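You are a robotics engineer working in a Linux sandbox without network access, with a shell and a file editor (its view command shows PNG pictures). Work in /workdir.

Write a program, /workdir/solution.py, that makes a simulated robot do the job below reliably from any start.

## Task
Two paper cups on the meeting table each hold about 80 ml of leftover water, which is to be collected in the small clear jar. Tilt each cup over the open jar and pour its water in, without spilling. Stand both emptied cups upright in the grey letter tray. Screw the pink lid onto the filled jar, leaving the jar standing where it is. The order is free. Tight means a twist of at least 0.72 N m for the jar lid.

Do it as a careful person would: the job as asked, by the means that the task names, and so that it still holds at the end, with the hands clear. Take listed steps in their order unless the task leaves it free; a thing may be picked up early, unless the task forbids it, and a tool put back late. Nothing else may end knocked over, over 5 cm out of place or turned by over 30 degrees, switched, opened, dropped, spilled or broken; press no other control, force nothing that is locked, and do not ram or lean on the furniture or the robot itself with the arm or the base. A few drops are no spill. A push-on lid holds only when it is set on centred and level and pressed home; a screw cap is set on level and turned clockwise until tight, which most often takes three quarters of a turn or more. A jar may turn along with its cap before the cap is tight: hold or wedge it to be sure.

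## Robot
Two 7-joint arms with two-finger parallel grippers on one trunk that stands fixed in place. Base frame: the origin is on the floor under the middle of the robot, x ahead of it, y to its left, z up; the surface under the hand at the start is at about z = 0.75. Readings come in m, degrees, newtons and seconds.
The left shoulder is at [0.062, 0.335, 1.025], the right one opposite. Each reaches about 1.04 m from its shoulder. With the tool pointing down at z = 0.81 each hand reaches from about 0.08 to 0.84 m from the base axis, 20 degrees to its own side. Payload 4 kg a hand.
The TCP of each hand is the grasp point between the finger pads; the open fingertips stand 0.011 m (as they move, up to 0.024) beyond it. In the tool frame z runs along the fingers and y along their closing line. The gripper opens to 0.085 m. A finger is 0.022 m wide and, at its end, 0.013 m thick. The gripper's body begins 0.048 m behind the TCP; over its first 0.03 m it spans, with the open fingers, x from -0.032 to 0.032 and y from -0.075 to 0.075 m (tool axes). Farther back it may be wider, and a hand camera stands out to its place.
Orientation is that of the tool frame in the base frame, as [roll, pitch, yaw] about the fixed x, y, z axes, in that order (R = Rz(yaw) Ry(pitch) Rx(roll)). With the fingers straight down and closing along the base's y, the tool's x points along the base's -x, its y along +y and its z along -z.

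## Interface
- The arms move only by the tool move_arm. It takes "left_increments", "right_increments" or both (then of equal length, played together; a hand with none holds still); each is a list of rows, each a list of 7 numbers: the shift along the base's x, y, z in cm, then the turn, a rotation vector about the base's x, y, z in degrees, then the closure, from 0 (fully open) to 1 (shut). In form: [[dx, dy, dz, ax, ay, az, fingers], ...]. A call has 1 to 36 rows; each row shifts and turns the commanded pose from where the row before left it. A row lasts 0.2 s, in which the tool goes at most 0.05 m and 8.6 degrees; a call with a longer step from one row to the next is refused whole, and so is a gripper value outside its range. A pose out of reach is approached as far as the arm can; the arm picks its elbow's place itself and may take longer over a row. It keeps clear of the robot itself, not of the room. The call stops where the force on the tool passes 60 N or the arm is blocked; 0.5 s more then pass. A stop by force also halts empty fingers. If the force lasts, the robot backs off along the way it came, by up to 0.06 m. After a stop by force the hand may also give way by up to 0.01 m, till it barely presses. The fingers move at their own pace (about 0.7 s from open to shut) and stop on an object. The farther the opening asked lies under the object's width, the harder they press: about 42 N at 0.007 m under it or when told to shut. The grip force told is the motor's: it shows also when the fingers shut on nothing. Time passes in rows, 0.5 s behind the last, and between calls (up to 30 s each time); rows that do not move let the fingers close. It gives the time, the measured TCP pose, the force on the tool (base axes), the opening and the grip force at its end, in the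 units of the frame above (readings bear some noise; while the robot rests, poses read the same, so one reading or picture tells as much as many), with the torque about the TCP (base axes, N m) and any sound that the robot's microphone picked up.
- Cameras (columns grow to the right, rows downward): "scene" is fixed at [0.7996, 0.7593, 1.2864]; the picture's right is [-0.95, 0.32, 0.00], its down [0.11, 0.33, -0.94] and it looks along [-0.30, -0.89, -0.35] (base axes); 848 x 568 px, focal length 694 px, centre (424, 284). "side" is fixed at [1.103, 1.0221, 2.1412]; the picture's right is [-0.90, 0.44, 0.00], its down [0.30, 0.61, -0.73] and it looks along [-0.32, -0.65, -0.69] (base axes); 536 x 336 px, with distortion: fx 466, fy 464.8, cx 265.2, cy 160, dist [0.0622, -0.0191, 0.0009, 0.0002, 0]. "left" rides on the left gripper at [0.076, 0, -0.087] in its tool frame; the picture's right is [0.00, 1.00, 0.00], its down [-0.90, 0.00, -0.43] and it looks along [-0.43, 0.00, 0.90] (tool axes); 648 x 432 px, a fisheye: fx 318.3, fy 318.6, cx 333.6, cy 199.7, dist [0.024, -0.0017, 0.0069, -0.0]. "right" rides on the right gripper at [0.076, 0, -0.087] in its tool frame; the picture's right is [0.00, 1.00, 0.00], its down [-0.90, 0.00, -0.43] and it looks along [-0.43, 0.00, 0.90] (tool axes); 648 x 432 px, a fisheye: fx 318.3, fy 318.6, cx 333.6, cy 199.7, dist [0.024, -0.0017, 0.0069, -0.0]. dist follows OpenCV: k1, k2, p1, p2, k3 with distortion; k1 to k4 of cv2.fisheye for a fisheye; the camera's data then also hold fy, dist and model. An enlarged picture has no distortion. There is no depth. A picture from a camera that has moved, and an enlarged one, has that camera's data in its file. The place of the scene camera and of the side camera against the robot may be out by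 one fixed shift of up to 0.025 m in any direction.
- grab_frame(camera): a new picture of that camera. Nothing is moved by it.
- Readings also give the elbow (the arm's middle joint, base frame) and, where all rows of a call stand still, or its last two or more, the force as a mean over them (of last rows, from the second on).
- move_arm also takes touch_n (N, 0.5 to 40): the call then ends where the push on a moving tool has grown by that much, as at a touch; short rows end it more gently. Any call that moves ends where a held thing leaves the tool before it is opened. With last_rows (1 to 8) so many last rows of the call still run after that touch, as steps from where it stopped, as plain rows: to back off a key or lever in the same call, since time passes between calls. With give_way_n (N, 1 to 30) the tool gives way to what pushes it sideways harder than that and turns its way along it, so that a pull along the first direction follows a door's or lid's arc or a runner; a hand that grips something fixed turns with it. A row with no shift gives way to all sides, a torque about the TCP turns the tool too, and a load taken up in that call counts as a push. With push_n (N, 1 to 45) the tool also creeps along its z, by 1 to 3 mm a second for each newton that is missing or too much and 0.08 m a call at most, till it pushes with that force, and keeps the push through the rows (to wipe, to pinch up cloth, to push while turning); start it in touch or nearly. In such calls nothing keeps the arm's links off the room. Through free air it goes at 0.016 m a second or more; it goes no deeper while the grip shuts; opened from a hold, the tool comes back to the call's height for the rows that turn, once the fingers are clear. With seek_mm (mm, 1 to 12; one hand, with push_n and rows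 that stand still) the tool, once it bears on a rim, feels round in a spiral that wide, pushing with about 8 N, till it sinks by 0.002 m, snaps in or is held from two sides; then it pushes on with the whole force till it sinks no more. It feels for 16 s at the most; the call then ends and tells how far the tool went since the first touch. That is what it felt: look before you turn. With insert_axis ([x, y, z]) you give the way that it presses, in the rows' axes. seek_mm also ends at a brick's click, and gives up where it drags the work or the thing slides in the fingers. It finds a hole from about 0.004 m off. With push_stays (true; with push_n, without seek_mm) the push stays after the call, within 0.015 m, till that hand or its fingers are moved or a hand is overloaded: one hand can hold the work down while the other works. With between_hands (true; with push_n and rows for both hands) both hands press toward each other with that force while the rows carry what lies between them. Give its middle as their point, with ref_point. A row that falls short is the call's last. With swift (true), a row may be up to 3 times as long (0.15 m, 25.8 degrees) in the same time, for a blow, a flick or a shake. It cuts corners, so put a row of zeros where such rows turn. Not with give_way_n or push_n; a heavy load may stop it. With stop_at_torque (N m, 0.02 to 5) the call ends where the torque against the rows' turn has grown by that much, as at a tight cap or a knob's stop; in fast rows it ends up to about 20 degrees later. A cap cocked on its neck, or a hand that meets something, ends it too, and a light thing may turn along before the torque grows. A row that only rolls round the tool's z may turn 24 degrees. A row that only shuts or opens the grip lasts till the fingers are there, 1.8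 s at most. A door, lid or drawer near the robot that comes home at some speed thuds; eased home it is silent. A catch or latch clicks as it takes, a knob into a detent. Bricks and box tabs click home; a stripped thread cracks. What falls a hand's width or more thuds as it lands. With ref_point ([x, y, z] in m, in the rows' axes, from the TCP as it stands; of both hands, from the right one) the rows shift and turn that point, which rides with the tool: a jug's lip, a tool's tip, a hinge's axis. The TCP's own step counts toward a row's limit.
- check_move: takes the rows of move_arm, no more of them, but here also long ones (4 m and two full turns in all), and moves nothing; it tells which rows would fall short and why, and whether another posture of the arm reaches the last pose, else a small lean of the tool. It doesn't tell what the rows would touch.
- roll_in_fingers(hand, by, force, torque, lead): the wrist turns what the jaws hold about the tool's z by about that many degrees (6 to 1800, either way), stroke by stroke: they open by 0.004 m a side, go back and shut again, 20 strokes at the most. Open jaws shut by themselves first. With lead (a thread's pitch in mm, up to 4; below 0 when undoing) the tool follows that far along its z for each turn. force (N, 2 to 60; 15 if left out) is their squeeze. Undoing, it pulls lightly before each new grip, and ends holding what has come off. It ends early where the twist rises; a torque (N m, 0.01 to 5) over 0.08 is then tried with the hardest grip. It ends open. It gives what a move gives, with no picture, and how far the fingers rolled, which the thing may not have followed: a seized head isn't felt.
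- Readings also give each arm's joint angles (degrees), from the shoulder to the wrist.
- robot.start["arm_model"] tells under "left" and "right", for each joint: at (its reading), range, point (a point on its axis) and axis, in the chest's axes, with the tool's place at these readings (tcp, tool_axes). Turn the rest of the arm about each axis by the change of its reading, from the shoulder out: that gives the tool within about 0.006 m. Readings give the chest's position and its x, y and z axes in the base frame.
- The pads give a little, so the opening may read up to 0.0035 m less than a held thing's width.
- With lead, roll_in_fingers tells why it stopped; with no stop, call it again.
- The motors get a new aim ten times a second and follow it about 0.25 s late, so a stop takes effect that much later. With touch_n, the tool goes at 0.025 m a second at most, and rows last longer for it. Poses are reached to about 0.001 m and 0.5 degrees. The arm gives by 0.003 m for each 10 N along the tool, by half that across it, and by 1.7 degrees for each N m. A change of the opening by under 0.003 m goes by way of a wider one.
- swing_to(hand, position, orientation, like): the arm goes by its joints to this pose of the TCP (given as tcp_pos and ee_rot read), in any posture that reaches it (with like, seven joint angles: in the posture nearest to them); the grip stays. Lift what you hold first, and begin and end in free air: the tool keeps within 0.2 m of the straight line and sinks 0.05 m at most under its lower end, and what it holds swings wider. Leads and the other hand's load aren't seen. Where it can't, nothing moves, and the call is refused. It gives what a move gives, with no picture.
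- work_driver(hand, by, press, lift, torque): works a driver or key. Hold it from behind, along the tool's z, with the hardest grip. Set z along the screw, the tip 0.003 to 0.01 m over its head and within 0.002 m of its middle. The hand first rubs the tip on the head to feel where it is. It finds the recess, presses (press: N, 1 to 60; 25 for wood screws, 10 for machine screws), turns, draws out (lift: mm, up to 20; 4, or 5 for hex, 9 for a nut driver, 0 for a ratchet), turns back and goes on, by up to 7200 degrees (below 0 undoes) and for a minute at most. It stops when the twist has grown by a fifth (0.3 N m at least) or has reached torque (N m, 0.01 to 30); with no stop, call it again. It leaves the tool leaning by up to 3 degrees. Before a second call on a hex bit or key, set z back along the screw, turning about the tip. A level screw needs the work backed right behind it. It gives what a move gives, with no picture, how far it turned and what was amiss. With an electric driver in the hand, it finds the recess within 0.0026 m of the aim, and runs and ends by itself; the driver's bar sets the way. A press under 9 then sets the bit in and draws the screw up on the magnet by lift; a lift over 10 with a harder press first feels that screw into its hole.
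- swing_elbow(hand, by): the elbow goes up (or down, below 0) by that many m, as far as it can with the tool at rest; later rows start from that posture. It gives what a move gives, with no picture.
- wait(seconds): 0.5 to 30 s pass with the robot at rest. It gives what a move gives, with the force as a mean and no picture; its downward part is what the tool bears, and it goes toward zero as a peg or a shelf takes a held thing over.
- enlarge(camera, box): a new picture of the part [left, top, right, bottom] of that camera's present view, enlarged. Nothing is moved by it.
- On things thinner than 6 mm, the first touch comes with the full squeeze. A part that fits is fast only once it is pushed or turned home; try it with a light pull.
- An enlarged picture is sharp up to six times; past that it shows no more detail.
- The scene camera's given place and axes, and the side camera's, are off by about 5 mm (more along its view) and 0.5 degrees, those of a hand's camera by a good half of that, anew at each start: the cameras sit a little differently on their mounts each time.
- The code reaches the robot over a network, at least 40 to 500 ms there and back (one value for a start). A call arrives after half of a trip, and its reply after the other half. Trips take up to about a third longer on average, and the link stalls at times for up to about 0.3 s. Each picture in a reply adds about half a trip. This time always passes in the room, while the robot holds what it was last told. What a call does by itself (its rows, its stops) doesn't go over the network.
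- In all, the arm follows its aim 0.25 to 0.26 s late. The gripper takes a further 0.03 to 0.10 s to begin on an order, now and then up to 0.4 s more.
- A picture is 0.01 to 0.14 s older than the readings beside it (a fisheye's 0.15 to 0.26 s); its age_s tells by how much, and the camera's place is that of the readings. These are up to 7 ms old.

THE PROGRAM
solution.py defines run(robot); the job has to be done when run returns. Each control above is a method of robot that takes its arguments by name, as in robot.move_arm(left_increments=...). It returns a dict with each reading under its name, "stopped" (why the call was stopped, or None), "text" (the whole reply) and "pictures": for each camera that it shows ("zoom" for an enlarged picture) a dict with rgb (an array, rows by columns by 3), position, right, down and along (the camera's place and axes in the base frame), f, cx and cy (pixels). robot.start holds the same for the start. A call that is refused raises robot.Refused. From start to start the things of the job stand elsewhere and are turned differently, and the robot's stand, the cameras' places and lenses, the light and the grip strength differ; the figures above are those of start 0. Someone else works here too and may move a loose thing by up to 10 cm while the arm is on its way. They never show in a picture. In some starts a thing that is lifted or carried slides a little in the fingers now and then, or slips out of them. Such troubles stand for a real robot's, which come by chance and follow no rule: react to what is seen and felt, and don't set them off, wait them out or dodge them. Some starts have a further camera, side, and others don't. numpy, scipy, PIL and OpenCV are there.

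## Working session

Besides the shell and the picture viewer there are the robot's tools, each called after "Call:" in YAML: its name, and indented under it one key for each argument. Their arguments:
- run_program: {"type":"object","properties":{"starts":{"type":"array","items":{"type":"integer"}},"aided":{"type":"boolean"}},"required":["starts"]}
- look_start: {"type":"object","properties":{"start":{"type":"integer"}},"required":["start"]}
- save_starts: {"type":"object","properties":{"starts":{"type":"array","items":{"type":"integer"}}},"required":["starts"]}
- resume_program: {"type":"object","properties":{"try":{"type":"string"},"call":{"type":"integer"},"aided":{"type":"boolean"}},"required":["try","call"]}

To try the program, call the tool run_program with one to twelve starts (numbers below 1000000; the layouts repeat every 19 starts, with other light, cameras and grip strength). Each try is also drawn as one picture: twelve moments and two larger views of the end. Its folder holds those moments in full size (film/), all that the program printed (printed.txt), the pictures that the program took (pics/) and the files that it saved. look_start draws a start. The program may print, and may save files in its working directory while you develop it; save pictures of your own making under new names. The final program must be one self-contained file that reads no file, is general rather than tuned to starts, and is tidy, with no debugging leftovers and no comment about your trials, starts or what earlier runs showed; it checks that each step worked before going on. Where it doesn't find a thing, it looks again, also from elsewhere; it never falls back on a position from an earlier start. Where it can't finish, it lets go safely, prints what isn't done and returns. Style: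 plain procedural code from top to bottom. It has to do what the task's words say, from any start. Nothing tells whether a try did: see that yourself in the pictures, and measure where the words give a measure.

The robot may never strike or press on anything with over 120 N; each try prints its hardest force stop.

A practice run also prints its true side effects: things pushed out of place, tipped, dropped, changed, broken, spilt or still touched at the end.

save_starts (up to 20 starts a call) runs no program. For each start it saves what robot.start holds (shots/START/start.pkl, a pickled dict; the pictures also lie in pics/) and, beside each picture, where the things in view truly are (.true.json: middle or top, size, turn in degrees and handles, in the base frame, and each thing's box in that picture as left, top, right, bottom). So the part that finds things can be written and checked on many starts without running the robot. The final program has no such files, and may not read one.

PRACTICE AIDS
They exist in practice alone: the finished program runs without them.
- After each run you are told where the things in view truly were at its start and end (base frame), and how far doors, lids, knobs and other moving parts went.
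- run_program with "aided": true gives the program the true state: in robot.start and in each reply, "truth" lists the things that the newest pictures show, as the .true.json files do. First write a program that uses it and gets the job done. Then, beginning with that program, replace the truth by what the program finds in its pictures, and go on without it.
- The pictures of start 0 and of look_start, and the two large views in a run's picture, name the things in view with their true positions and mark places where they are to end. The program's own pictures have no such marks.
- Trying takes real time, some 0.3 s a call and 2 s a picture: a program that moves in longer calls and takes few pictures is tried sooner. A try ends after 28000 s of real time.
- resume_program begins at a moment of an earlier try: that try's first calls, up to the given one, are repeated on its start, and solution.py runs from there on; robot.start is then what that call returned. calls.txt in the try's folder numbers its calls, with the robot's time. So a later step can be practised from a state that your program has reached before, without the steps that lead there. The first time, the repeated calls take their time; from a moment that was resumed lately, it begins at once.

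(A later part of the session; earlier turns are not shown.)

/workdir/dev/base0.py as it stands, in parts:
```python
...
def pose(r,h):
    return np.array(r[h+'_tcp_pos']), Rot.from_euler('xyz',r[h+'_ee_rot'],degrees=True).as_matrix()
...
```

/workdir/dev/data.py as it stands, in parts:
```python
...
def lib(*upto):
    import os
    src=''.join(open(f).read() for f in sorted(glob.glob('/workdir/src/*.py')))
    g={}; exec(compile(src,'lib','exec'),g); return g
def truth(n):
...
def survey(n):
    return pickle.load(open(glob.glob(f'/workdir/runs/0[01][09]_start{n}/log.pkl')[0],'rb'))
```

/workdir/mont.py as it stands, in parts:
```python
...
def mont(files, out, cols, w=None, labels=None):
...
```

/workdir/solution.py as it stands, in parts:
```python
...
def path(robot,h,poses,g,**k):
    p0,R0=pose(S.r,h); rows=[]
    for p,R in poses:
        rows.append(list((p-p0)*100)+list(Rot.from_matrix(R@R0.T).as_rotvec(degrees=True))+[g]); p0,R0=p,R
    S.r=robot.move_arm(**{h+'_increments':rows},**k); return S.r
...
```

View /workdir/v/a.png

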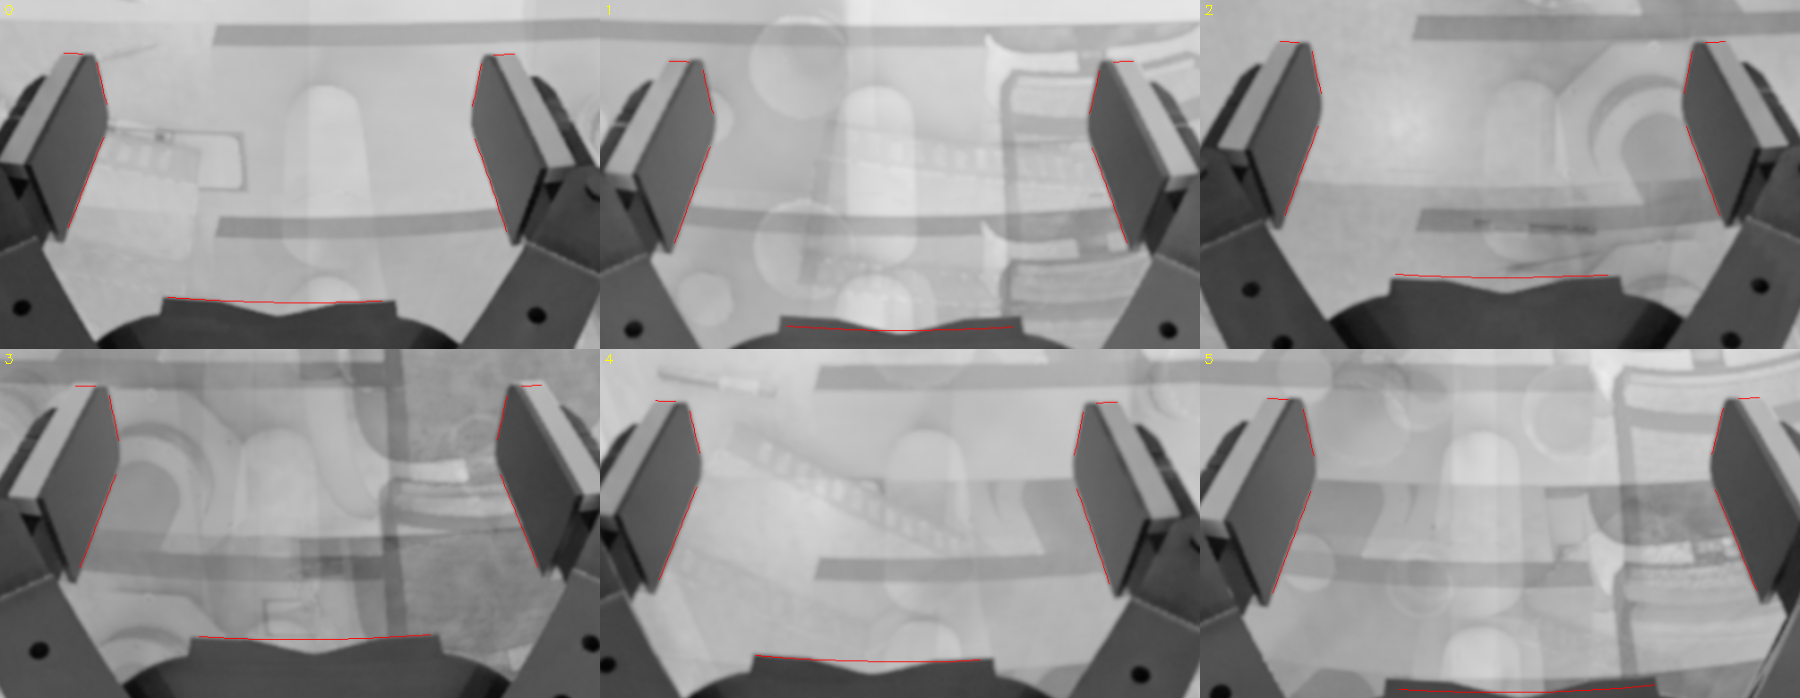

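```bash
cd /workdir; ls; ls dev src; for f in src/*.py; do echo "### $f"; cat $f; done
```

```text
dev
mont.py
pics
runs
shots
solution.py
src
start0
v
dev:
base0.py
data.py
m1.py
m2.py
m3.py
off.pkl

src:
00_head.py
10_geom.py
20_pics.py
### src/00_head.py
"""Pour two paper cups into the jar, stand them in the letter tray, screw the lid on."""
import itertools

import cv2
import numpy as np
from scipy.spatial.transform import Rotation

# Sizes of the things (m). Heights count from the surface that a thing stands on.
TABLE = 0.75
CUP_HEIGHT, CUP_RIM = 0.112, 0.0445
SLEEVE_LOW, SLEEVE_HIGH = (0.0318, 0.022), (0.0400, 0.088)    # radius, height
JAR_HEIGHT, JAR_RADIUS = 0.093, 0.036
RING_RADIUS, RING_HEIGHT = 0.029, 0.079
LID_RADIUS, LID_HEIGHT = 0.0305, 0.015
TRAY_HALF, TRAY_WALL, TRAY_FLOOR = np.array([0.1275, 0.1725]), 0.065, 0.004

# The robot.
HANDS = ("left", "right")
SIDE = {"left": 1, "right": -1}
OTHER = {"left": "right", "right": "left"}
SHOULDER = {hand: np.array([0.062, 0.335 * SIDE[hand], 1.025]) for hand in HANDS}
UPPER_ARM, FOREARM, HAND_LENGTH = 0.4208, 0.3143, 0.3095
FULL_GAP = 0.085
CAMERA_MOUNT = np.array([0.076, 0.0, -0.087])
UP = np.array([0.0, 0.0, 1.0])
### src/10_geom.py


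# ---------------------------------------------------------------- geometry

def unit(v):
    return v / np.maximum(np.linalg.norm(v, axis=-1, keepdims=True), 1e-12)


def heading(degrees):
    """Level unit vectors that point this many degrees left of the base's x."""
    a = np.radians(degrees)
    return np.stack([np.cos(a), np.sin(a), np.zeros_like(a)], -1)


def bearing(v):
    return np.degrees(np.arctan2(v[..., 1], v[..., 0]))


def wrap(degrees):
    return (degrees + 180) % 360 - 180


def at(xy, height):
    """Points at a height over the table."""
    xy = np.asarray(xy, float)[..., :2]
    return np.concatenate([xy, np.full(xy.shape[:-1] + (1,), TABLE + height)], -1)


def turn(axis, degrees):
    return Rotation.from_rotvec(np.multiply.outer(degrees, axis), degrees=True).as_matrix()


def tool_axes(azimuth, pitch):
    """Tool frames with a level closing line, the camera on top and the fingers pitched down."""
    ahead, p = heading(azimuth), np.radians(pitch)
    z = ahead * np.cos(p) - UP * np.sin(p)
    x = ahead * np.sin(p) + UP * np.cos(p)
    return np.stack([x, np.cross(z, x), z], -1)


def grid(*axes):
    return np.stack(np.meshgrid(*axes, indexing="ij"), -1).reshape(-1, len(axes))
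### src/20_pics.py


# ---------------------------------------------------------------- pictures

def with_features(picture):
    """The picture with maps of how pink, how tan and how bright each pixel is."""
    rgb = cv2.GaussianBlur(picture["rgb"].astype(np.float32), (0, 0), 0.7)
    r, g, b = cv2.split(rgb)
    total = r + g + b + 30
    light = np.log(total)
    return dict(picture, pink=np.minimum(r - g, 2 * (b - g)) / total, tan=np.minimum(r - b, 3 * (g - b)) / total,
                light=light, colour=cv2.merge([light, 5 * (r - g) / total, 5 * (b - g) / total]))


def project(view, points):
    """Pixels of base-frame points in a fisheye view."""
    axes = np.array([view["right"], view["down"], view["along"]])
    x, y, z = np.moveaxis((points - view["position"]) @ axes.T, -1, 0)
    r = np.hypot(x, y) + 1e-9
    angle = np.arctan2(r, z)
    scale = angle * np.polyval([*view["dist"][::-1], 1], angle * angle) / r
    return np.stack([view["f"] * x * scale + view["cx"], view["fy"] * y * scale + view["cy"]], -1)


def sample(image, pixels):
    """The image's values at these pixels, NaN outside it."""
    flat = pixels.reshape(-1, 2).astype(np.float32)
    padded = np.pad(flat, ((0, -len(flat) % 1024), (0, 0))).reshape(-1, 1024, 2)
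    values = cv2.remap(image, padded, None, cv2.INTER_LINEAR, borderValue=(np.nan,) * 4)
    return values.reshape(-1, *image.shape[2:])[:len(flat)].reshape(pixels.shape[:-1] + image.shape[2:])


def across(view, image, curve, width):
    """The image left of, on and right of a curve (..., n, 3), this many pixels to either side."""
    pixels = project(view, curve)
    left = unit(np.gradient(pixels, axis=-2))[..., ::-1] * [1, -1] * width
    return sample(image, pixels + left), sample(image, pixels), sample(image, pixels - left)


def steps(view, feature, curves, width, full):
    """For each point of the curves, from -1 to 1, how much higher a feature is on their left."""
    sides = [across(view, view[feature], curve, width) for curve in curves]
    return np.nan_to_num(np.concatenate([np.tanh((left - right) / full) for left, _, right in sides], -1))


def edges(view, curves, width, full):
    """For each point of the curves, from 0 to 1, how much the colour changes across them."""
    sides = [across(view, view["colour"], curve, width) for curve in curves]
    change = np.concatenate([np.linalg.norm(left - right, axis=-1) for left, _, right in sides], -1)
    return np.nan_to_num(np.tanh(change / full))


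def line(a, b, count):
    return a[..., None, :] + np.linspace(0, 1, count)[:, None] * (b - a)[..., None, :]


def arc(centre, radius, azimuth, start, stop, count):
    """Level arcs, with their ends given in degrees from an azimuth."""
    return centre[..., None, :] + radius * heading(np.asarray(azimuth)[..., None] + np.linspace(start, stop, count))


def climb(score, guess, step, widths):
    """Search ever finer grids round a guess, one for each edge width. Gives the best and its score."""
    best, step = np.array(guess, float), np.array(step, float)
    offsets = grid(*[np.arange(-2, 3)] * len(best))
    for width in widths:
        tried = best + offsets * step
        scores = score(tried, width)
        best, step = tried[scores.argmax()], step * 0.55
    return best, scores.max()
```

```bash
cd /workdir; for f in dev/base0.py dev/data.py dev/m3.py mont.py; do echo "### $f"; cat $f; done; ls runs
```

```text
### dev/base0.py
import numpy as np, cv2, pickle, time
from scipy.spatial.transform import Rotation as Rot
def pose(r,h):
    return np.array(r[h+'_tcp_pos']), Rot.from_euler('xyz',r[h+'_ee_rot'],degrees=True).as_matrix()
def tool_R(az,pitch,roll=0):
    a,p=np.radians([az,pitch])
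    z=np.array([np.cos(a)*np.cos(p),np.sin(a)*np.cos(p),-np.sin(p)])
    x=np.array([np.cos(a)*np.sin(p),np.sin(a)*np.sin(p),np.cos(p)])
    return np.c_[x,np.cross(z,x),z]@Rot.from_euler('z',roll,degrees=True).as_matrix()
class S: pass
def rows_to(p0,R0,p1,R1,g,v=0.04,w=8):
    d=np.array(p1)-p0; rv=Rot.from_matrix(R1@R0.T).as_rotvec(degrees=True)
    n=int(max(1,np.ceil(np.linalg.norm(d)/v),np.ceil(np.linalg.norm(rv)/w)))
    return [list(d/n*100)+list(rv/n)+[g]]*n
def move(robot,h,p,R=None,g=0,v=0.04,w=8,**k):
    p0,R0=pose(S.r,h)
    rows=rows_to(p0,R0,p,R0 if R is None else R,g,v,w)
    for i in range(0,len(rows),36):
        S.r=robot.move_arm(**{h+'_increments':rows[i:i+36]},**k)
        if S.r['stopped']: print('STOP',S.r['stopped']); break
    return S.r
def proj(c,P):
    P=np.atleast_2d(P)-c['position']; x,y,z=P@c['right'],P@c['down'],P@c['along']
    if c.get('model')=='fisheye':
        r=np.hypot(x,y)+1e-12; t=np.arctan2(r,z); k=c['dist']; td=t*(1+k[0]*t**2+k[1]*t**4+k[2]*t**6+k[3]*t**8)
        return np.c_[c['f']*td*x/r+c['cx'],c['fy']*td*y/r+c['cy']]
    return np.c_[c['f']*x/z+c['cx'],c.get('fy',c['f'])*y/z+c['cy']]
LOG=[]
def keep(tag,r):
    LOG.append((tag,r)); pickle.dump(LOG,open('log.pkl','wb'))
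def zoom(robot,cam,c,P,half,tag):
    u=proj(c,P)[0]; d=np.linalg.norm(np.array(P)-c['position']); s=half/d*c['f']
    H,W=c['rgb'].shape[:2]
    box=[max(0,int(u[0]-s)),max(0,int(u[1]-s)),min(W,int(u[0]+s)),min(H,int(u[1]+s))]
    r=robot.enlarge(camera=cam,box=box); keep(tag,r); return r
SH={'left':np.array([0.062,0.335,1.025]),'right':np.array([0.062,-0.335,1.025])}
def ik(hand,p,R,psi=0):
    a,b=0.4208,0.3143
    W=p-0.3095*R[:,2]; v=W-SH[hand]; d=np.linalg.norm(v); u=v/d; d=min(d,a+b-1e-4)
    up=np.array([0,0,1.])-u*u[2]; up/=np.linalg.norm(up); side=np.cross(up,u)
    al=(a*a-b*b+d*d)/(2*d); h=np.sqrt(a*a-al*al)
    e1=(al*u+h*(np.cos(np.radians(psi))*up+np.sin(np.radians(psi))*side))/a; e2=(d*u-a*e1)/b
    y=np.cross(e1,e2); y/=np.linalg.norm(y)
    q123=Rot.from_matrix(np.c_[np.cross(y,e1),y,e1]).as_euler('ZYZ',degrees=True)
    if abs(q123[2])>90: q123=np.array([q123[0]-180*np.sign(q123[0]),-q123[1],q123[2]-180*np.sign(q123[2])])
    q4=np.degrees(np.arccos(e1@e2))
    w=Rot.from_matrix(np.c_[np.cross(y,e2),y,e2].T@R@np.diag([-1,-1,1.])).as_euler('ZYZ',degrees=True)
    if abs(w[0])>90: w=np.array([w[0]-180*np.sign(w[0]),-w[1],w[2]-180*np.sign(w[2])])
    q=np.r_[q123,q4,w]
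    return q*(np.array([-1,1,1,1,1,1,1]) if hand=='left' else np.array([1,1,-1,1,-1,1,-1]))
def swing(robot,h,p,R,psi=0):
    q=ik(h,np.array(p),R,psi)
    S.r=robot.swing_to(hand=h,position=[float(x) for x in p],orientation=[float(x) for x in Rot.from_matrix(R).as_euler('xyz',degrees=True)],like=[float(x) for x in q])
    print('swing want',q.round(0),'got',S.r[h+'_joint angles'],S.r['stopped'])
def st(h,tag=''):
    r=S.r; print(tag,'t',r['t'],r[h+'_tcp_pos'],r[h+'_ee_rot'],'F',r[h+'_ft_force'],'M',r[h+'_moment'],'gap',r[h+'_finger_gap'],r[h+'_gripper_force'],'q',r[h+'_joint angles'],r['stopped'] or '')
    extra=[l for l in r['text'].split('\n') if not l.startswith(('t:','left_','right_','chest','left joints','right joints'))]
    if extra: print('    ',extra)
def hold(robot,h,g,n=1,**k):
    S.r=robot.move_arm(**{h+'_increments':[[0,0,0,0,0,0,g]]*n},**k); return S.r
def snap(robot,cam,tag=''):
    r=robot.grab_frame(camera=cam); keep(tag or cam,dict(S.r,**r)); return r
def truth(r,name):
    return [o for o in r['truth'] if name in o['name']]
def path(robot,h,poses,g,**k):
    p0,R0=pose(S.r,h); rows=[]
    for p,R in poses:
        rows.append(list((p-p0)*100)+list(Rot.from_matrix(R@R0.T).as_rotvec(degrees=True))+[g]); p0,R0=p,R
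    S.r=robot.move_arm(**{h+'_increments':rows},**k); return S.r
AIM={}
def move(robot,h,p,R=None,g=0,v=0.04,w=8,**k):
    p0,R0=AIM.get(h) or pose(S.r,h)
    R=R0 if R is None else R
    rows=rows_to(p0,R0,p,R,g,v,w); AIM[h]=(np.array(p,float),R)
    for i in range(0,len(rows),36):
        S.r=robot.move_arm(**{h+'_increments':rows[i:i+36]},**k)
        if S.r['stopped'] or 'out of reach' in S.r['text']: AIM[h]=pose(S.r,h); print('STOP',(S.r['stopped'] or 'reach')[:80]); break
    return S.r
_sw=swing
def swing(robot,h,p,R,psi=0):
    _sw(robot,h,p,R,psi); AIM[h]=(np.array(p,float),R)
def s2(tag,a='left',b='right'):
    r=S.r; print(tag,r['t'],r[a+'_tcp_pos'],r[a+'_ee_rot'][2],'F',r[a+'_ft_force'],'Mz',r[a+'_moment'][2],r[b+'_moment'][2],r[b+'_ee_rot'][2],r[a+'_finger_gap'],r[a+'_gripper_force'],[l[:110] for l in r['text'].split('\n') if not l.startswith(('t:','left_','right_','chest','left joints','right joints'))] or '')
def tr(robot,cam='right'):
    r=snap(robot,cam); print('      ',[(o['centre'],o['yaw'],o['tilt']) for o in truth(r,'jar')])
### dev/data.py
import pickle, glob, json, numpy as np
def lib(*upto):
    import os
    src=''.join(open(f).read() for f in sorted(glob.glob('/workdir/src/*.py')))
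    g={}; exec(compile(src,'lib','exec'),g); return g
def truth(n):
    T={}
    for f in glob.glob(f'/workdir/shots/{n%19}/pics/*.true.json'):
        for o in json.load(open(f))['things']:
            if 'top' in o: T['tray']=np.array([*o['top'][:2],o['yaw']])
            elif 'cup' in o['name']: T.setdefault('cups',set()).add(tuple(o['centre'][:2]))
            elif o['name']=='jar lid': T['lid']=np.array(o['centre'][:2])
            elif o['name']=='plastic jar': T['jar']=np.array(o['centre'][:2])
    T['cups']=np.array(sorted(T['cups']))
    if 'lid' not in T: T['lid']=np.array({5:(.67,-.1),6:(.62,-.1),14:(.62,-.05)}[n%19])
    return T
def survey(n):
    return pickle.load(open(glob.glob(f'/workdir/runs/0[01][09]_start{n}/log.pkl')[0],'rb'))
### dev/m3.py
import sys; sys.path[:0]=['dev','.']
from data import *; globals().update(lib())
from base0 import pose
from mont import mont
from scipy.optimize import minimize
def tool_view(pics):
    light=np.mean([with_features(p)['light'] for p in pics],0)
    c=np.cos(np.radians(25.5)); s=np.sin(np.radians(25.5))
    return dict(pics[0],light=light,position=CAMERA_MOUNT,right=np.array([0,1.,0]),down=np.array([-c,0,-s]),along=np.array([-s,0,c]))
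def curves(g,k):
    out=[]
    for s in (-1,1):
        P=lambda x,y,z:np.array([x,s*y,z])
        cs=[line(P(.011,g+.0055,k[0]),P(.011,g+.001,k[0]),6),line(P(.006,g,k[1]),P(-.006,g,k[1]),10),line(P(k[2],g,.005),P(k[2],g,-.022),16)]
        out+= [c if s<0 else c[::-1] for c in cs]
    out.append(line(np.array([.0195,-.012,k[3]]),np.array([.0195,.012,k[3]]),8))
    return out
V=[]
for n in range(19,38):
    L=survey(n)
    for h in HANDS: V.append((n,h,tool_view([r['pictures'][h] for t,r in L if h in r['pictures']]),L[-1][1][h+'_finger_gap']))
def fit(v,k):
    C=curves(.0425,k)
    sc=lambda x,w:steps(v,'light',[c[None]-x[:,None] for c in C],w,1.0).mean(-1)
    G=grid(*[np.arange(-.008,.0081,.001)]*3); x=G[sc(G,2).argmax()]
    return climb(sc,x,[.0005]*3,[1.5,1,1,1,1])
k=np.array([.0095,.011,-.011,-.0485])
for it in range(3):
    X=[fit(v,k) for n,h,v,g in V]; O=np.array([x for x,s in X]); print('mean',(O.mean(0)*1e3).round(2),'sd',(O.std(0)*1e3).round(2),'score',np.round([s for x,s in X],2).min(),np.mean([s for x,s in X]))
    for j in (0,2,3):
        ds=np.arange(-.002,.00201,.0001); sc=[]
        for d in ds:
            kk=k.copy(); kk[j]+=d; C=curves(.0425,kk)
            sc.append(np.mean([steps(v[2],'light',[c-o for c in C],1,1.0).mean() for v,o in zip(V,O)]))
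        if j!=2: k[j]+=ds[np.argmax(sc)]
        else: print('x edge off',ds[np.argmax(sc)])
    print(k)
print(np.c_[O*1e3,[s for x,s in X]].round(1).tolist())
ims=[]
for (n,h,v,g),o in list(zip(V,O))[:6]:
    im=cv2.cvtColor(np.clip((v['light']-3.4)*85,0,255).astype(np.uint8),cv2.COLOR_GRAY2BGR); im=cv2.resize(im,None,fx=2,fy=2)
    for c in curves(.0425,k): cv2.polylines(im,[((project(v,c-o)+.5)*2).astype(np.int32)],False,(0,0,255),1)
    ims.append(im[440:830,330:1000])
mont(ims,'v/a.png',3,600)
pickle.dump({(n,h):o for (n,h,v,g),o in zip(V,O)},open('dev/off.pkl','wb'))
### mont.py
import sys, cv2, numpy as np
def mont(files, out, cols, w=None, labels=None):
    ims=[cv2.imread(f) if isinstance(f,str) else f for f in files]
    if w: ims=[cv2.resize(i,(w,int(i.shape[0]*w/i.shape[1])),interpolation=cv2.INTER_AREA if w<i.shape[1] else cv2.INTER_CUBIC) for i in ims]
    H=max(i.shape[0] for i in ims); W=max(i.shape[1] for i in ims)
    rows=(len(ims)+cols-1)//cols
    M=np.zeros((rows*H,cols*W,3),np.uint8)
    for k,i in enumerate(ims):
        i=i.copy()
        lab=labels[k] if labels else (files[k][-28:] if isinstance(files[k],str) else str(k))
        cv2.putText(i,str(lab),(4,14),cv2.FONT_HERSHEY_SIMPLEX,0.45,(0,255,255),1)
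        M[k//cols*H:k//cols*H+i.shape[0],k%cols*W:k%cols*W+i.shape[1]]=i
    cv2.imwrite(out,M)
if __name__=='__main__':
    mont(sys.argv[4:],sys.argv[1],int(sys.argv[2]),int(sys.argv[3]) or None)
002_start7
003_start9
004_start9
005_start9
006_start9
007_start9
008_start9
009_start19
009_start20
009_start21
009_start22
009_start23
009_start24
009_start25
009_start26
009_start27
009_start28
010_start29
010_start30
010_start31
010_start32
010_start33
010_start34
010_start35
010_start36
010_start37
```

```bash
cd /workdir; cat solution.py | tail -40; python - <<'E'
import sys; sys.path[:0]=['dev','.']
from data import *
for n in range(19):
    T=truth(n); print(n,'cups',T['cups'].round(3).tolist(),'jar',T['jar'].round(3),'lid',T['lid'].round(3),'tray',T.get('tray'))
L=survey(19)
for t,r in L: print(t,list(r.get('pictures',{}).keys()))
p=L[1][1]['pictures']; k=list(p)[0]; print({a:b for a,b in p[k].items() if a!='rgb'})
print(L[1][1].keys())
E
cat shots/0/pics/000_left.true.json | head -c 2500
```

```text
def snap(robot,cam,tag=''):
    r=robot.grab_frame(camera=cam); keep(tag or cam,dict(S.r,**r)); return r
def truth(r,name):
    return [o for o in r['truth'] if name in o['name']]
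def path(robot,h,poses,g,**k):
    p0,R0=pose(S.r,h); rows=[]
    for p,R in poses:
        rows.append(list((p-p0)*100)+list(Rot.from_matrix(R@R0.T).as_rotvec(degrees=True))+[g]); p0,R0=p,R
    S.r=robot.move_arm(**{h+'_increments':rows},**k); return S.r
AIM={}
def move(robot,h,p,R=None,g=0,v=0.04,w=8,**k):
    p0,R0=AIM.get(h) or pose(S.r,h)
    R=R0 if R is None else R
    rows=rows_to(p0,R0,p,R,g,v,w); AIM[h]=(np.array(p,float),R)
    for i in range(0,len(rows),36):
        S.r=robot.move_arm(**{h+'_increments':rows[i:i+36]},**k)
        if S.r['stopped'] or 'out of reach' in S.r['text']: AIM[h]=pose(S.r,h); print('STOP',(S.r['stopped'] or 'reach')[:80]); break
    return S.r
_sw=swing
def swing(robot,h,p,R,psi=0):
    _sw(robot,h,p,R,psi); AIM[h]=(np.array(p,float),R)
def s2(tag,a='left',b='right'):
    r=S.r; print(tag,r['t'],r[a+'_tcp_pos'],r[a+'_ee_rot'][2],'F',r[a+'_ft_force'],'Mz',r[a+'_moment'][2],r[b+'_moment'][2],r[b+'_ee_rot'][2],r[a+'_finger_gap'],r[a+'_gripper_force'],[l[:110] for l in r['text'].split('\n') if not l.startswith(('t:','left_','right_','chest','left joints','right joints'))] or '')
def tr(robot,cam='right'):
    r=snap(robot,cam); print('      ',[(o['centre'],o['yaw'],o['tilt']) for o in truth(r,'jar')])
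def run(robot):
    S.r=robot.start; keep('start',S.r); done=set()
    for h in ('left','right','left'):
        if h in done: continue
        sg=1 if h=='left' else -1
        try: swing(robot,h,[0.45,0.36*sg,1.2],tool_R(0,90)); done.add(h)
        except robot.Refused as e: print(h,e)
    for x,z,pit in ((0.45,1.2,90),(0.5,1.22,70),(0.52,1.25,48)):
        rows={}
        for h,sg in (('left',1),('right',-1)):
            p=np.array([x,0.36*sg,z]); R=tool_R(0,pit); p0,R0=AIM[h]; AIM[h]=(p,R)
            rows[h+'_increments']=[list((p-p0)*25)+list(Rot.from_matrix(R@R0.T).as_rotvec(degrees=True)/4)+[0]]*4+[[0]*7]
        S.r=robot.move_arm(**rows)
        for h in ('left','right'): snap(robot,h)

0 cups [[0.311, 0.008], [0.407, -0.276]] jar [0.496 0.013] lid [ 0.32 -0.15] tray [  0.865  -0.218 168.   ]
1 cups [[0.631, -0.433], [0.669, 0.31]] jar [0.695 0.09 ] lid [ 0.57 -0.1 ] tray [9.83e-01 3.10e-02 1.05e+02]
2 cups [[0.575, -0.418], [0.601, 0.062]] jar [ 0.416 -0.281] lid [ 0.42 -0.15] tray [  0.961  -0.074 -35.   ]
3 cups [[0.534, 0.296], [0.577, -0.435]] jar [ 0.383 -0.262] lid [ 0.42 -0.15] tray [ 9.72e-01 -4.50e-02 -1.03e+02]
4 cups [[0.371, -0.459], [0.548, 0.105]] jar [ 0.59  -0.093] lid [ 0.37 -0.2 ] tray [  0.997  -0.143 -10.   ]
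5 cups [[0.695, -0.345], [0.887, 0.24]] jar [ 0.801 -0.172] lid [ 0.67 -0.1 ] tray [  1.084  -0.12  -74.   ]
6 cups [[0.644, -0.409], [0.732, 0.199]] jar [0.556 0.047] lid [ 0.62 -0.1 ] tray [  1.012  -0.191 -73.   ]
7 cups [[0.506, -0.325], [0.546, 0.25]] jar [ 0.524 -0.166] lid [ 0.42 -0.15] tray [ 8.21e-01  9.40e-02 -1.47e+02]
8 cups [[0.411, -0.474], [0.604, 0.142]] jar [ 0.466 -0.259] lid [ 0.37 -0.2 ] tray [   0.907   -0.326 -146.   ]
9 cups [[0.625, 0.376], [0.657, -0.313]] jar [0.67  0.054] lid [ 0.57 -0.1 ] tray [  0.987  -0.087 -78.   ]
10 cups [[0.558, -0.457], [0.619, 0.263]] jar [ 0.619 -0.099] lid [ 0.42 -0.15] tray [   0.855   -0.271 -109.   ]
11 cups [[0.675, 0.185], [0.787, -0.311]] jar [ 0.65  -0.176] lid [ 0.62 -0.05] tray [ 1.034  0.148 69.   ]
12 cups [[0.747, 0.293], [0.774, -0.319]] jar [0.674 0.   ] lid [ 0.57 -0.1 ] tray [ 9.85e-01 -7.20e-02 -1.07e+02]
13 cups [[0.605, 0.272], [0.789, -0.401]] jar [0.763 0.092] lid [ 0.62 -0.05] tray [ 0.912 -0.177 78.   ]
14 cups [[0.615, -0.402], [0.684, 0.421]] jar [ 0.782 -0.081] lid [ 0.62 -0.05] tray [ 9.72e-01  2.90e-02 -1.79e+02]
15 cups [[0.262, 0.533], [0.81, 0.326]] jar [0.543 0.362] lid [0.438 0.438] tray [   0.585    0.866 -162.   ]
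16 cups [[0.378, 0.82], [0.835, 0.329]] jar [0.512 0.324] lid [0.438 0.438] tray [ 0.611  0.583 51.   ]
17 cups [[0.35, 0.214], [0.468, -0.391]] jar [ 0.522 -0.273] lid [ 0.42 -0.15] tray [ 9.76e-01 -9.30e-02 -1.45e+02]
18 cups [[0.384, 0.012], [0.591, -0.41]] jar [0.503 0.018] lid [ 0.42 -0.15] tray [8.34e-01 2.80e-02 1.14e+02]
start ['scene', 'right', 'left', 'side']
left ['left']
right ['right']
left ['left']
right ['right']
left ['left']
right ['right']
{'position': array([0.5264, 0.3605, 1.2861]), 'right': array([-2.6e-03, -1.0e+00,  3.0e-04]), 'down': array([-0.904 ,  0.0025,  0.4276]), 'along': array([-4.276e-01,  9.000e-04, -9.040e-01]), 'f': 318.3, 'cx': 333.6, 'cy': 199.7, 'fy': 318.6, 'dist': array([ 0.024 , -0.0017,  0.0069, -0.    ]), 'model': 'fisheye', 'age_s': 0.184}
dict_keys(['stopped', 'text', 't', 'left_tcp_pos', 'left_ee_rot', 'left_ft_force', 'left_mean force', 'left_moment', 'left_finger_gap', 'left_gripper_force', 'left_joint angles', 'left_elbow', 'right_tcp_pos', 'right_ee_rot', 'right_ft_force', 'right_mean force', 'right_moment', 'right_finger_gap', 'right_gripper_force', 'right_joint angles', 'right_elbow', "left joints allow a turn about the tool's z of", "right joints allow a turn about the tool's z of", 'chest position', 'chest axes', 'truth', 'pictures', 'taken'])
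{"time_s": 0.0, "things": [{"name": "paper cup", "centre": [0.311, 0.008, 0.806], "size": [0.09, 0.088, 0.112], "yaw": 15.0, "tilt": 0, "foot_top_z": [0.75, 0.862], "box": [200, -45, 297, 48]}, {"name": "plastic jar", "centre": [0.496, 0.013, 0.796], "size": [0.072, 0.072, 0.093], "yaw": 171.0, "tilt": 0, "foot_top_z": [0.75, 0.843], "box": [243, 120, 303, 187]}, {"name": "letter tray", "top": [0.865, -0.218, 0.754], "size": [0.24, 0.33], "yaw": 168.0}, {"name": "paper cup", "centre": [0.407, -0.276, 0.806], "size": [0.09, 0.088, 0.112], "yaw": -12.0, "tilt": 0, "foot_top_z": [0.75, 0.862], "box": [32, 66, 125, 151]}, {"name": "jar lid", "centre": [0.32, -0.15, 0.757], "size": [0.061, 0.061, 0.015], "yaw": -90.0, "tilt": 0, "foot_top_z": [0.75, 0.765], "box": [138, 7, 188, 59]}]}
```

```bash
cd /workdir; python - <<'E'
import sys; sys.path[:0]=['dev','.']
from data import *
from mont import mont
ims=[];lab=[]
for n in (19,24):
    for t,r in survey(n):
        for h in ('left','right'):
            if h in r['pictures'] and t!='start': ims.append(r['pictures'][h]['rgb'][...,::-1].copy()); lab.append(f'{n} {t} {h}')
mont(ims,'v/a.png',3,600,lab)
E
```

```text
(no output)
```

View /workdir/v/a.png

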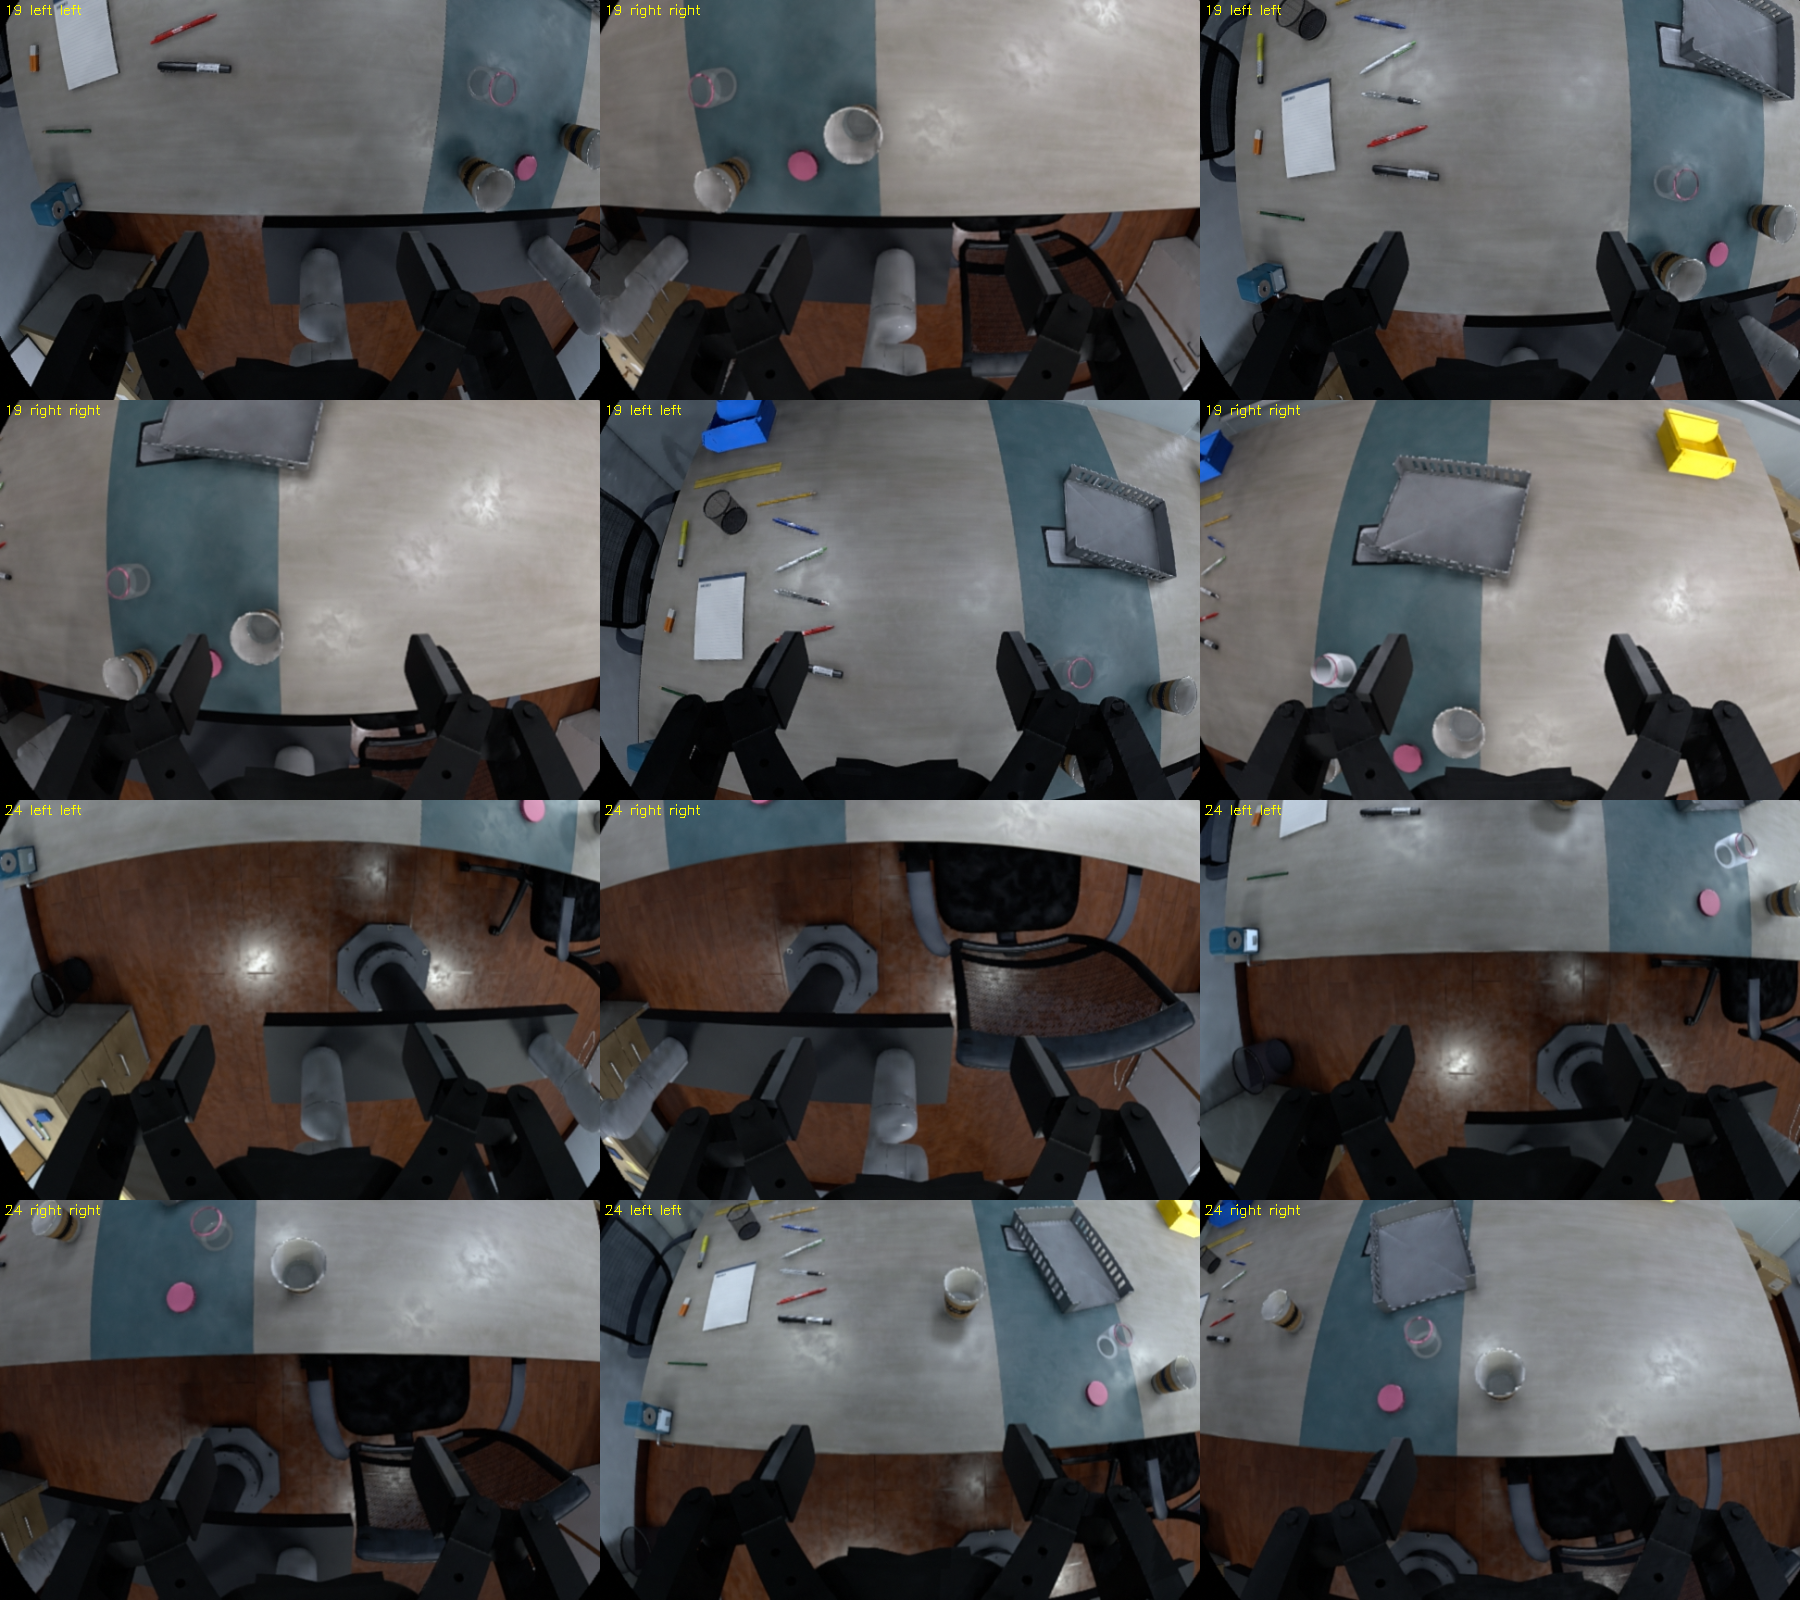

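```bash
cd /workdir; cat > dev/m4.py <<'E'
import sys; sys.path[:0]=['dev','.']
from data import *; globals().update(lib())
from base0 import pose
from mont import mont
# camera place against TCP reading
D=[]
for n in range(19,38):
    for t,r in survey(n):
        for h in HANDS:
            if h in r['pictures']:
                p,R=pose(r,h); c=r['pictures'][h]
                A=np.array([c['right'],c['down'],c['along']])@R
                D.append(np.r_[n,(c['position']-p)@R*1e3,A[2],A[0],c['f'],c['cx'],c['cy']])
D=np.array(D); np.set_printoptions(suppress=True,linewidth=200,precision=3)
print(D[:24]); print(D.mean(0),D.std(0))
E
python dev/m4.py
```

```text
[[ 19.     76.      0.5   -85.6    -0.431   0.001   0.902  -0.002   1.     -0.002 318.3   333.6   199.7  ]
 [ 19.     75.648   0.868 -88.232  -0.43    0.001   0.903  -0.002   1.     -0.002 318.3   333.6   199.7  ]
 [ 19.     76.75   -0.35  -85.667  -0.429  -0.002   0.903  -0.003   1.      0.001 318.3   333.6   199.7  ]
 [ 19.     76.71   -1.013 -87.935  -0.43   -0.001   0.903  -0.001   1.      0.001 318.3   333.6   199.7  ]
 [ 19.     76.357  -0.274 -85.571  -0.429  -0.002   0.903  -0.002   1.      0.001 318.3   333.6   199.7  ]
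 [ 19.     77.155  -0.844 -87.65   -0.429  -0.001   0.903  -0.002   1.      0.    318.3   333.6   199.7  ]
 [ 19.     76.171  -0.252 -85.492  -0.43   -0.001   0.903  -0.003   1.     -0.    318.3   333.6   199.7  ]
 [ 19.     77.745  -0.7   -87.703  -0.429  -0.002   0.903  -0.002   1.      0.001 318.3   333.6   199.7  ]
 [ 20.     76.2    -0.1   -86.     -0.431   0.001   0.902  -0.      1.     -0.001 318.3   333.6   199.7  ]
 [ 20.     75.8    -0.5   -88.1    -0.431   0.001   0.902  -0.      1.     -0.001 318.3   333.6   199.7  ]
 [ 20.     76.5     0.2   -86.2    -0.429  -0.      0.903   0.      1.      0.    318.3   333.6   199.7  ]
 [ 20.     77.146   0.546 -88.036  -0.429  -0.002   0.903  -0.001   1.      0.001 318.3   333.6   199.7  ]
 [ 20.     76.17    0.101 -85.64   -0.43   -0.001   0.903  -0.001   1.      0.    318.3   333.6   199.7  ]
 [ 20.     77.346   0.272 -87.923  -0.429  -0.001   0.903  -0.      1.      0.001 318.3   333.6   199.7  ]
 [ 20.     75.659   0.008 -85.816  -0.43   -0.001   0.903  -0.      1.      0.    318.3   333.6   199.7  ]
 [ 20.     77.785   0.398 -87.134  -0.43   -0.      0.903  -0.      1.      0.    318.3   333.6   199.7  ]
 [ 21.     76.5     0.4   -86.1    -0.43    0.001   0.903  -0.      1.     -0.001 318.3   333.6   199.7  ]
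 [ 21.     76.8     0.8   -87.5    -0.431   0.001   0.902  -0.001   1.     -0.002 318.3   333.6   199.7  ]
 [ 21.     76.3    -0.416 -85.999  -0.431  -0.001   0.903   0.      1.      0.001 318.3   333.6   199.7  ]
 [ 21.     76.147  -0.5   -87.533  -0.43   -0.001   0.903  -0.      1.      0.001 318.3   333.6   199.7  ]
 [ 21.     75.915  -0.653 -86.314  -0.43   -0.002   0.903  -0.001   1.      0.001 318.3   333.6   199.7  ]
 [ 21.     76.474  -0.752 -87.309  -0.431  -0.002   0.903  -0.001   1.      0.001 318.3   333.6   199.7  ]
 [ 21.     75.841  -0.351 -86.322  -0.43   -0.002   0.903  -0.002   1.      0.002 318.3   333.6   199.7  ]
 [ 21.     76.687  -0.8   -87.854  -0.43   -0.001   0.903  -0.001   1.      0.001 318.3   333.6   199.7  ]]
[ 28.     76.411   0.001 -86.814  -0.43    0.      0.903  -0.      1.     -0.    318.3   333.6   199.7  ] [5.477 0.592 0.553 0.941 0.001 0.001 0.    0.001 0.    0.001 0.    0.    0.   ]
```

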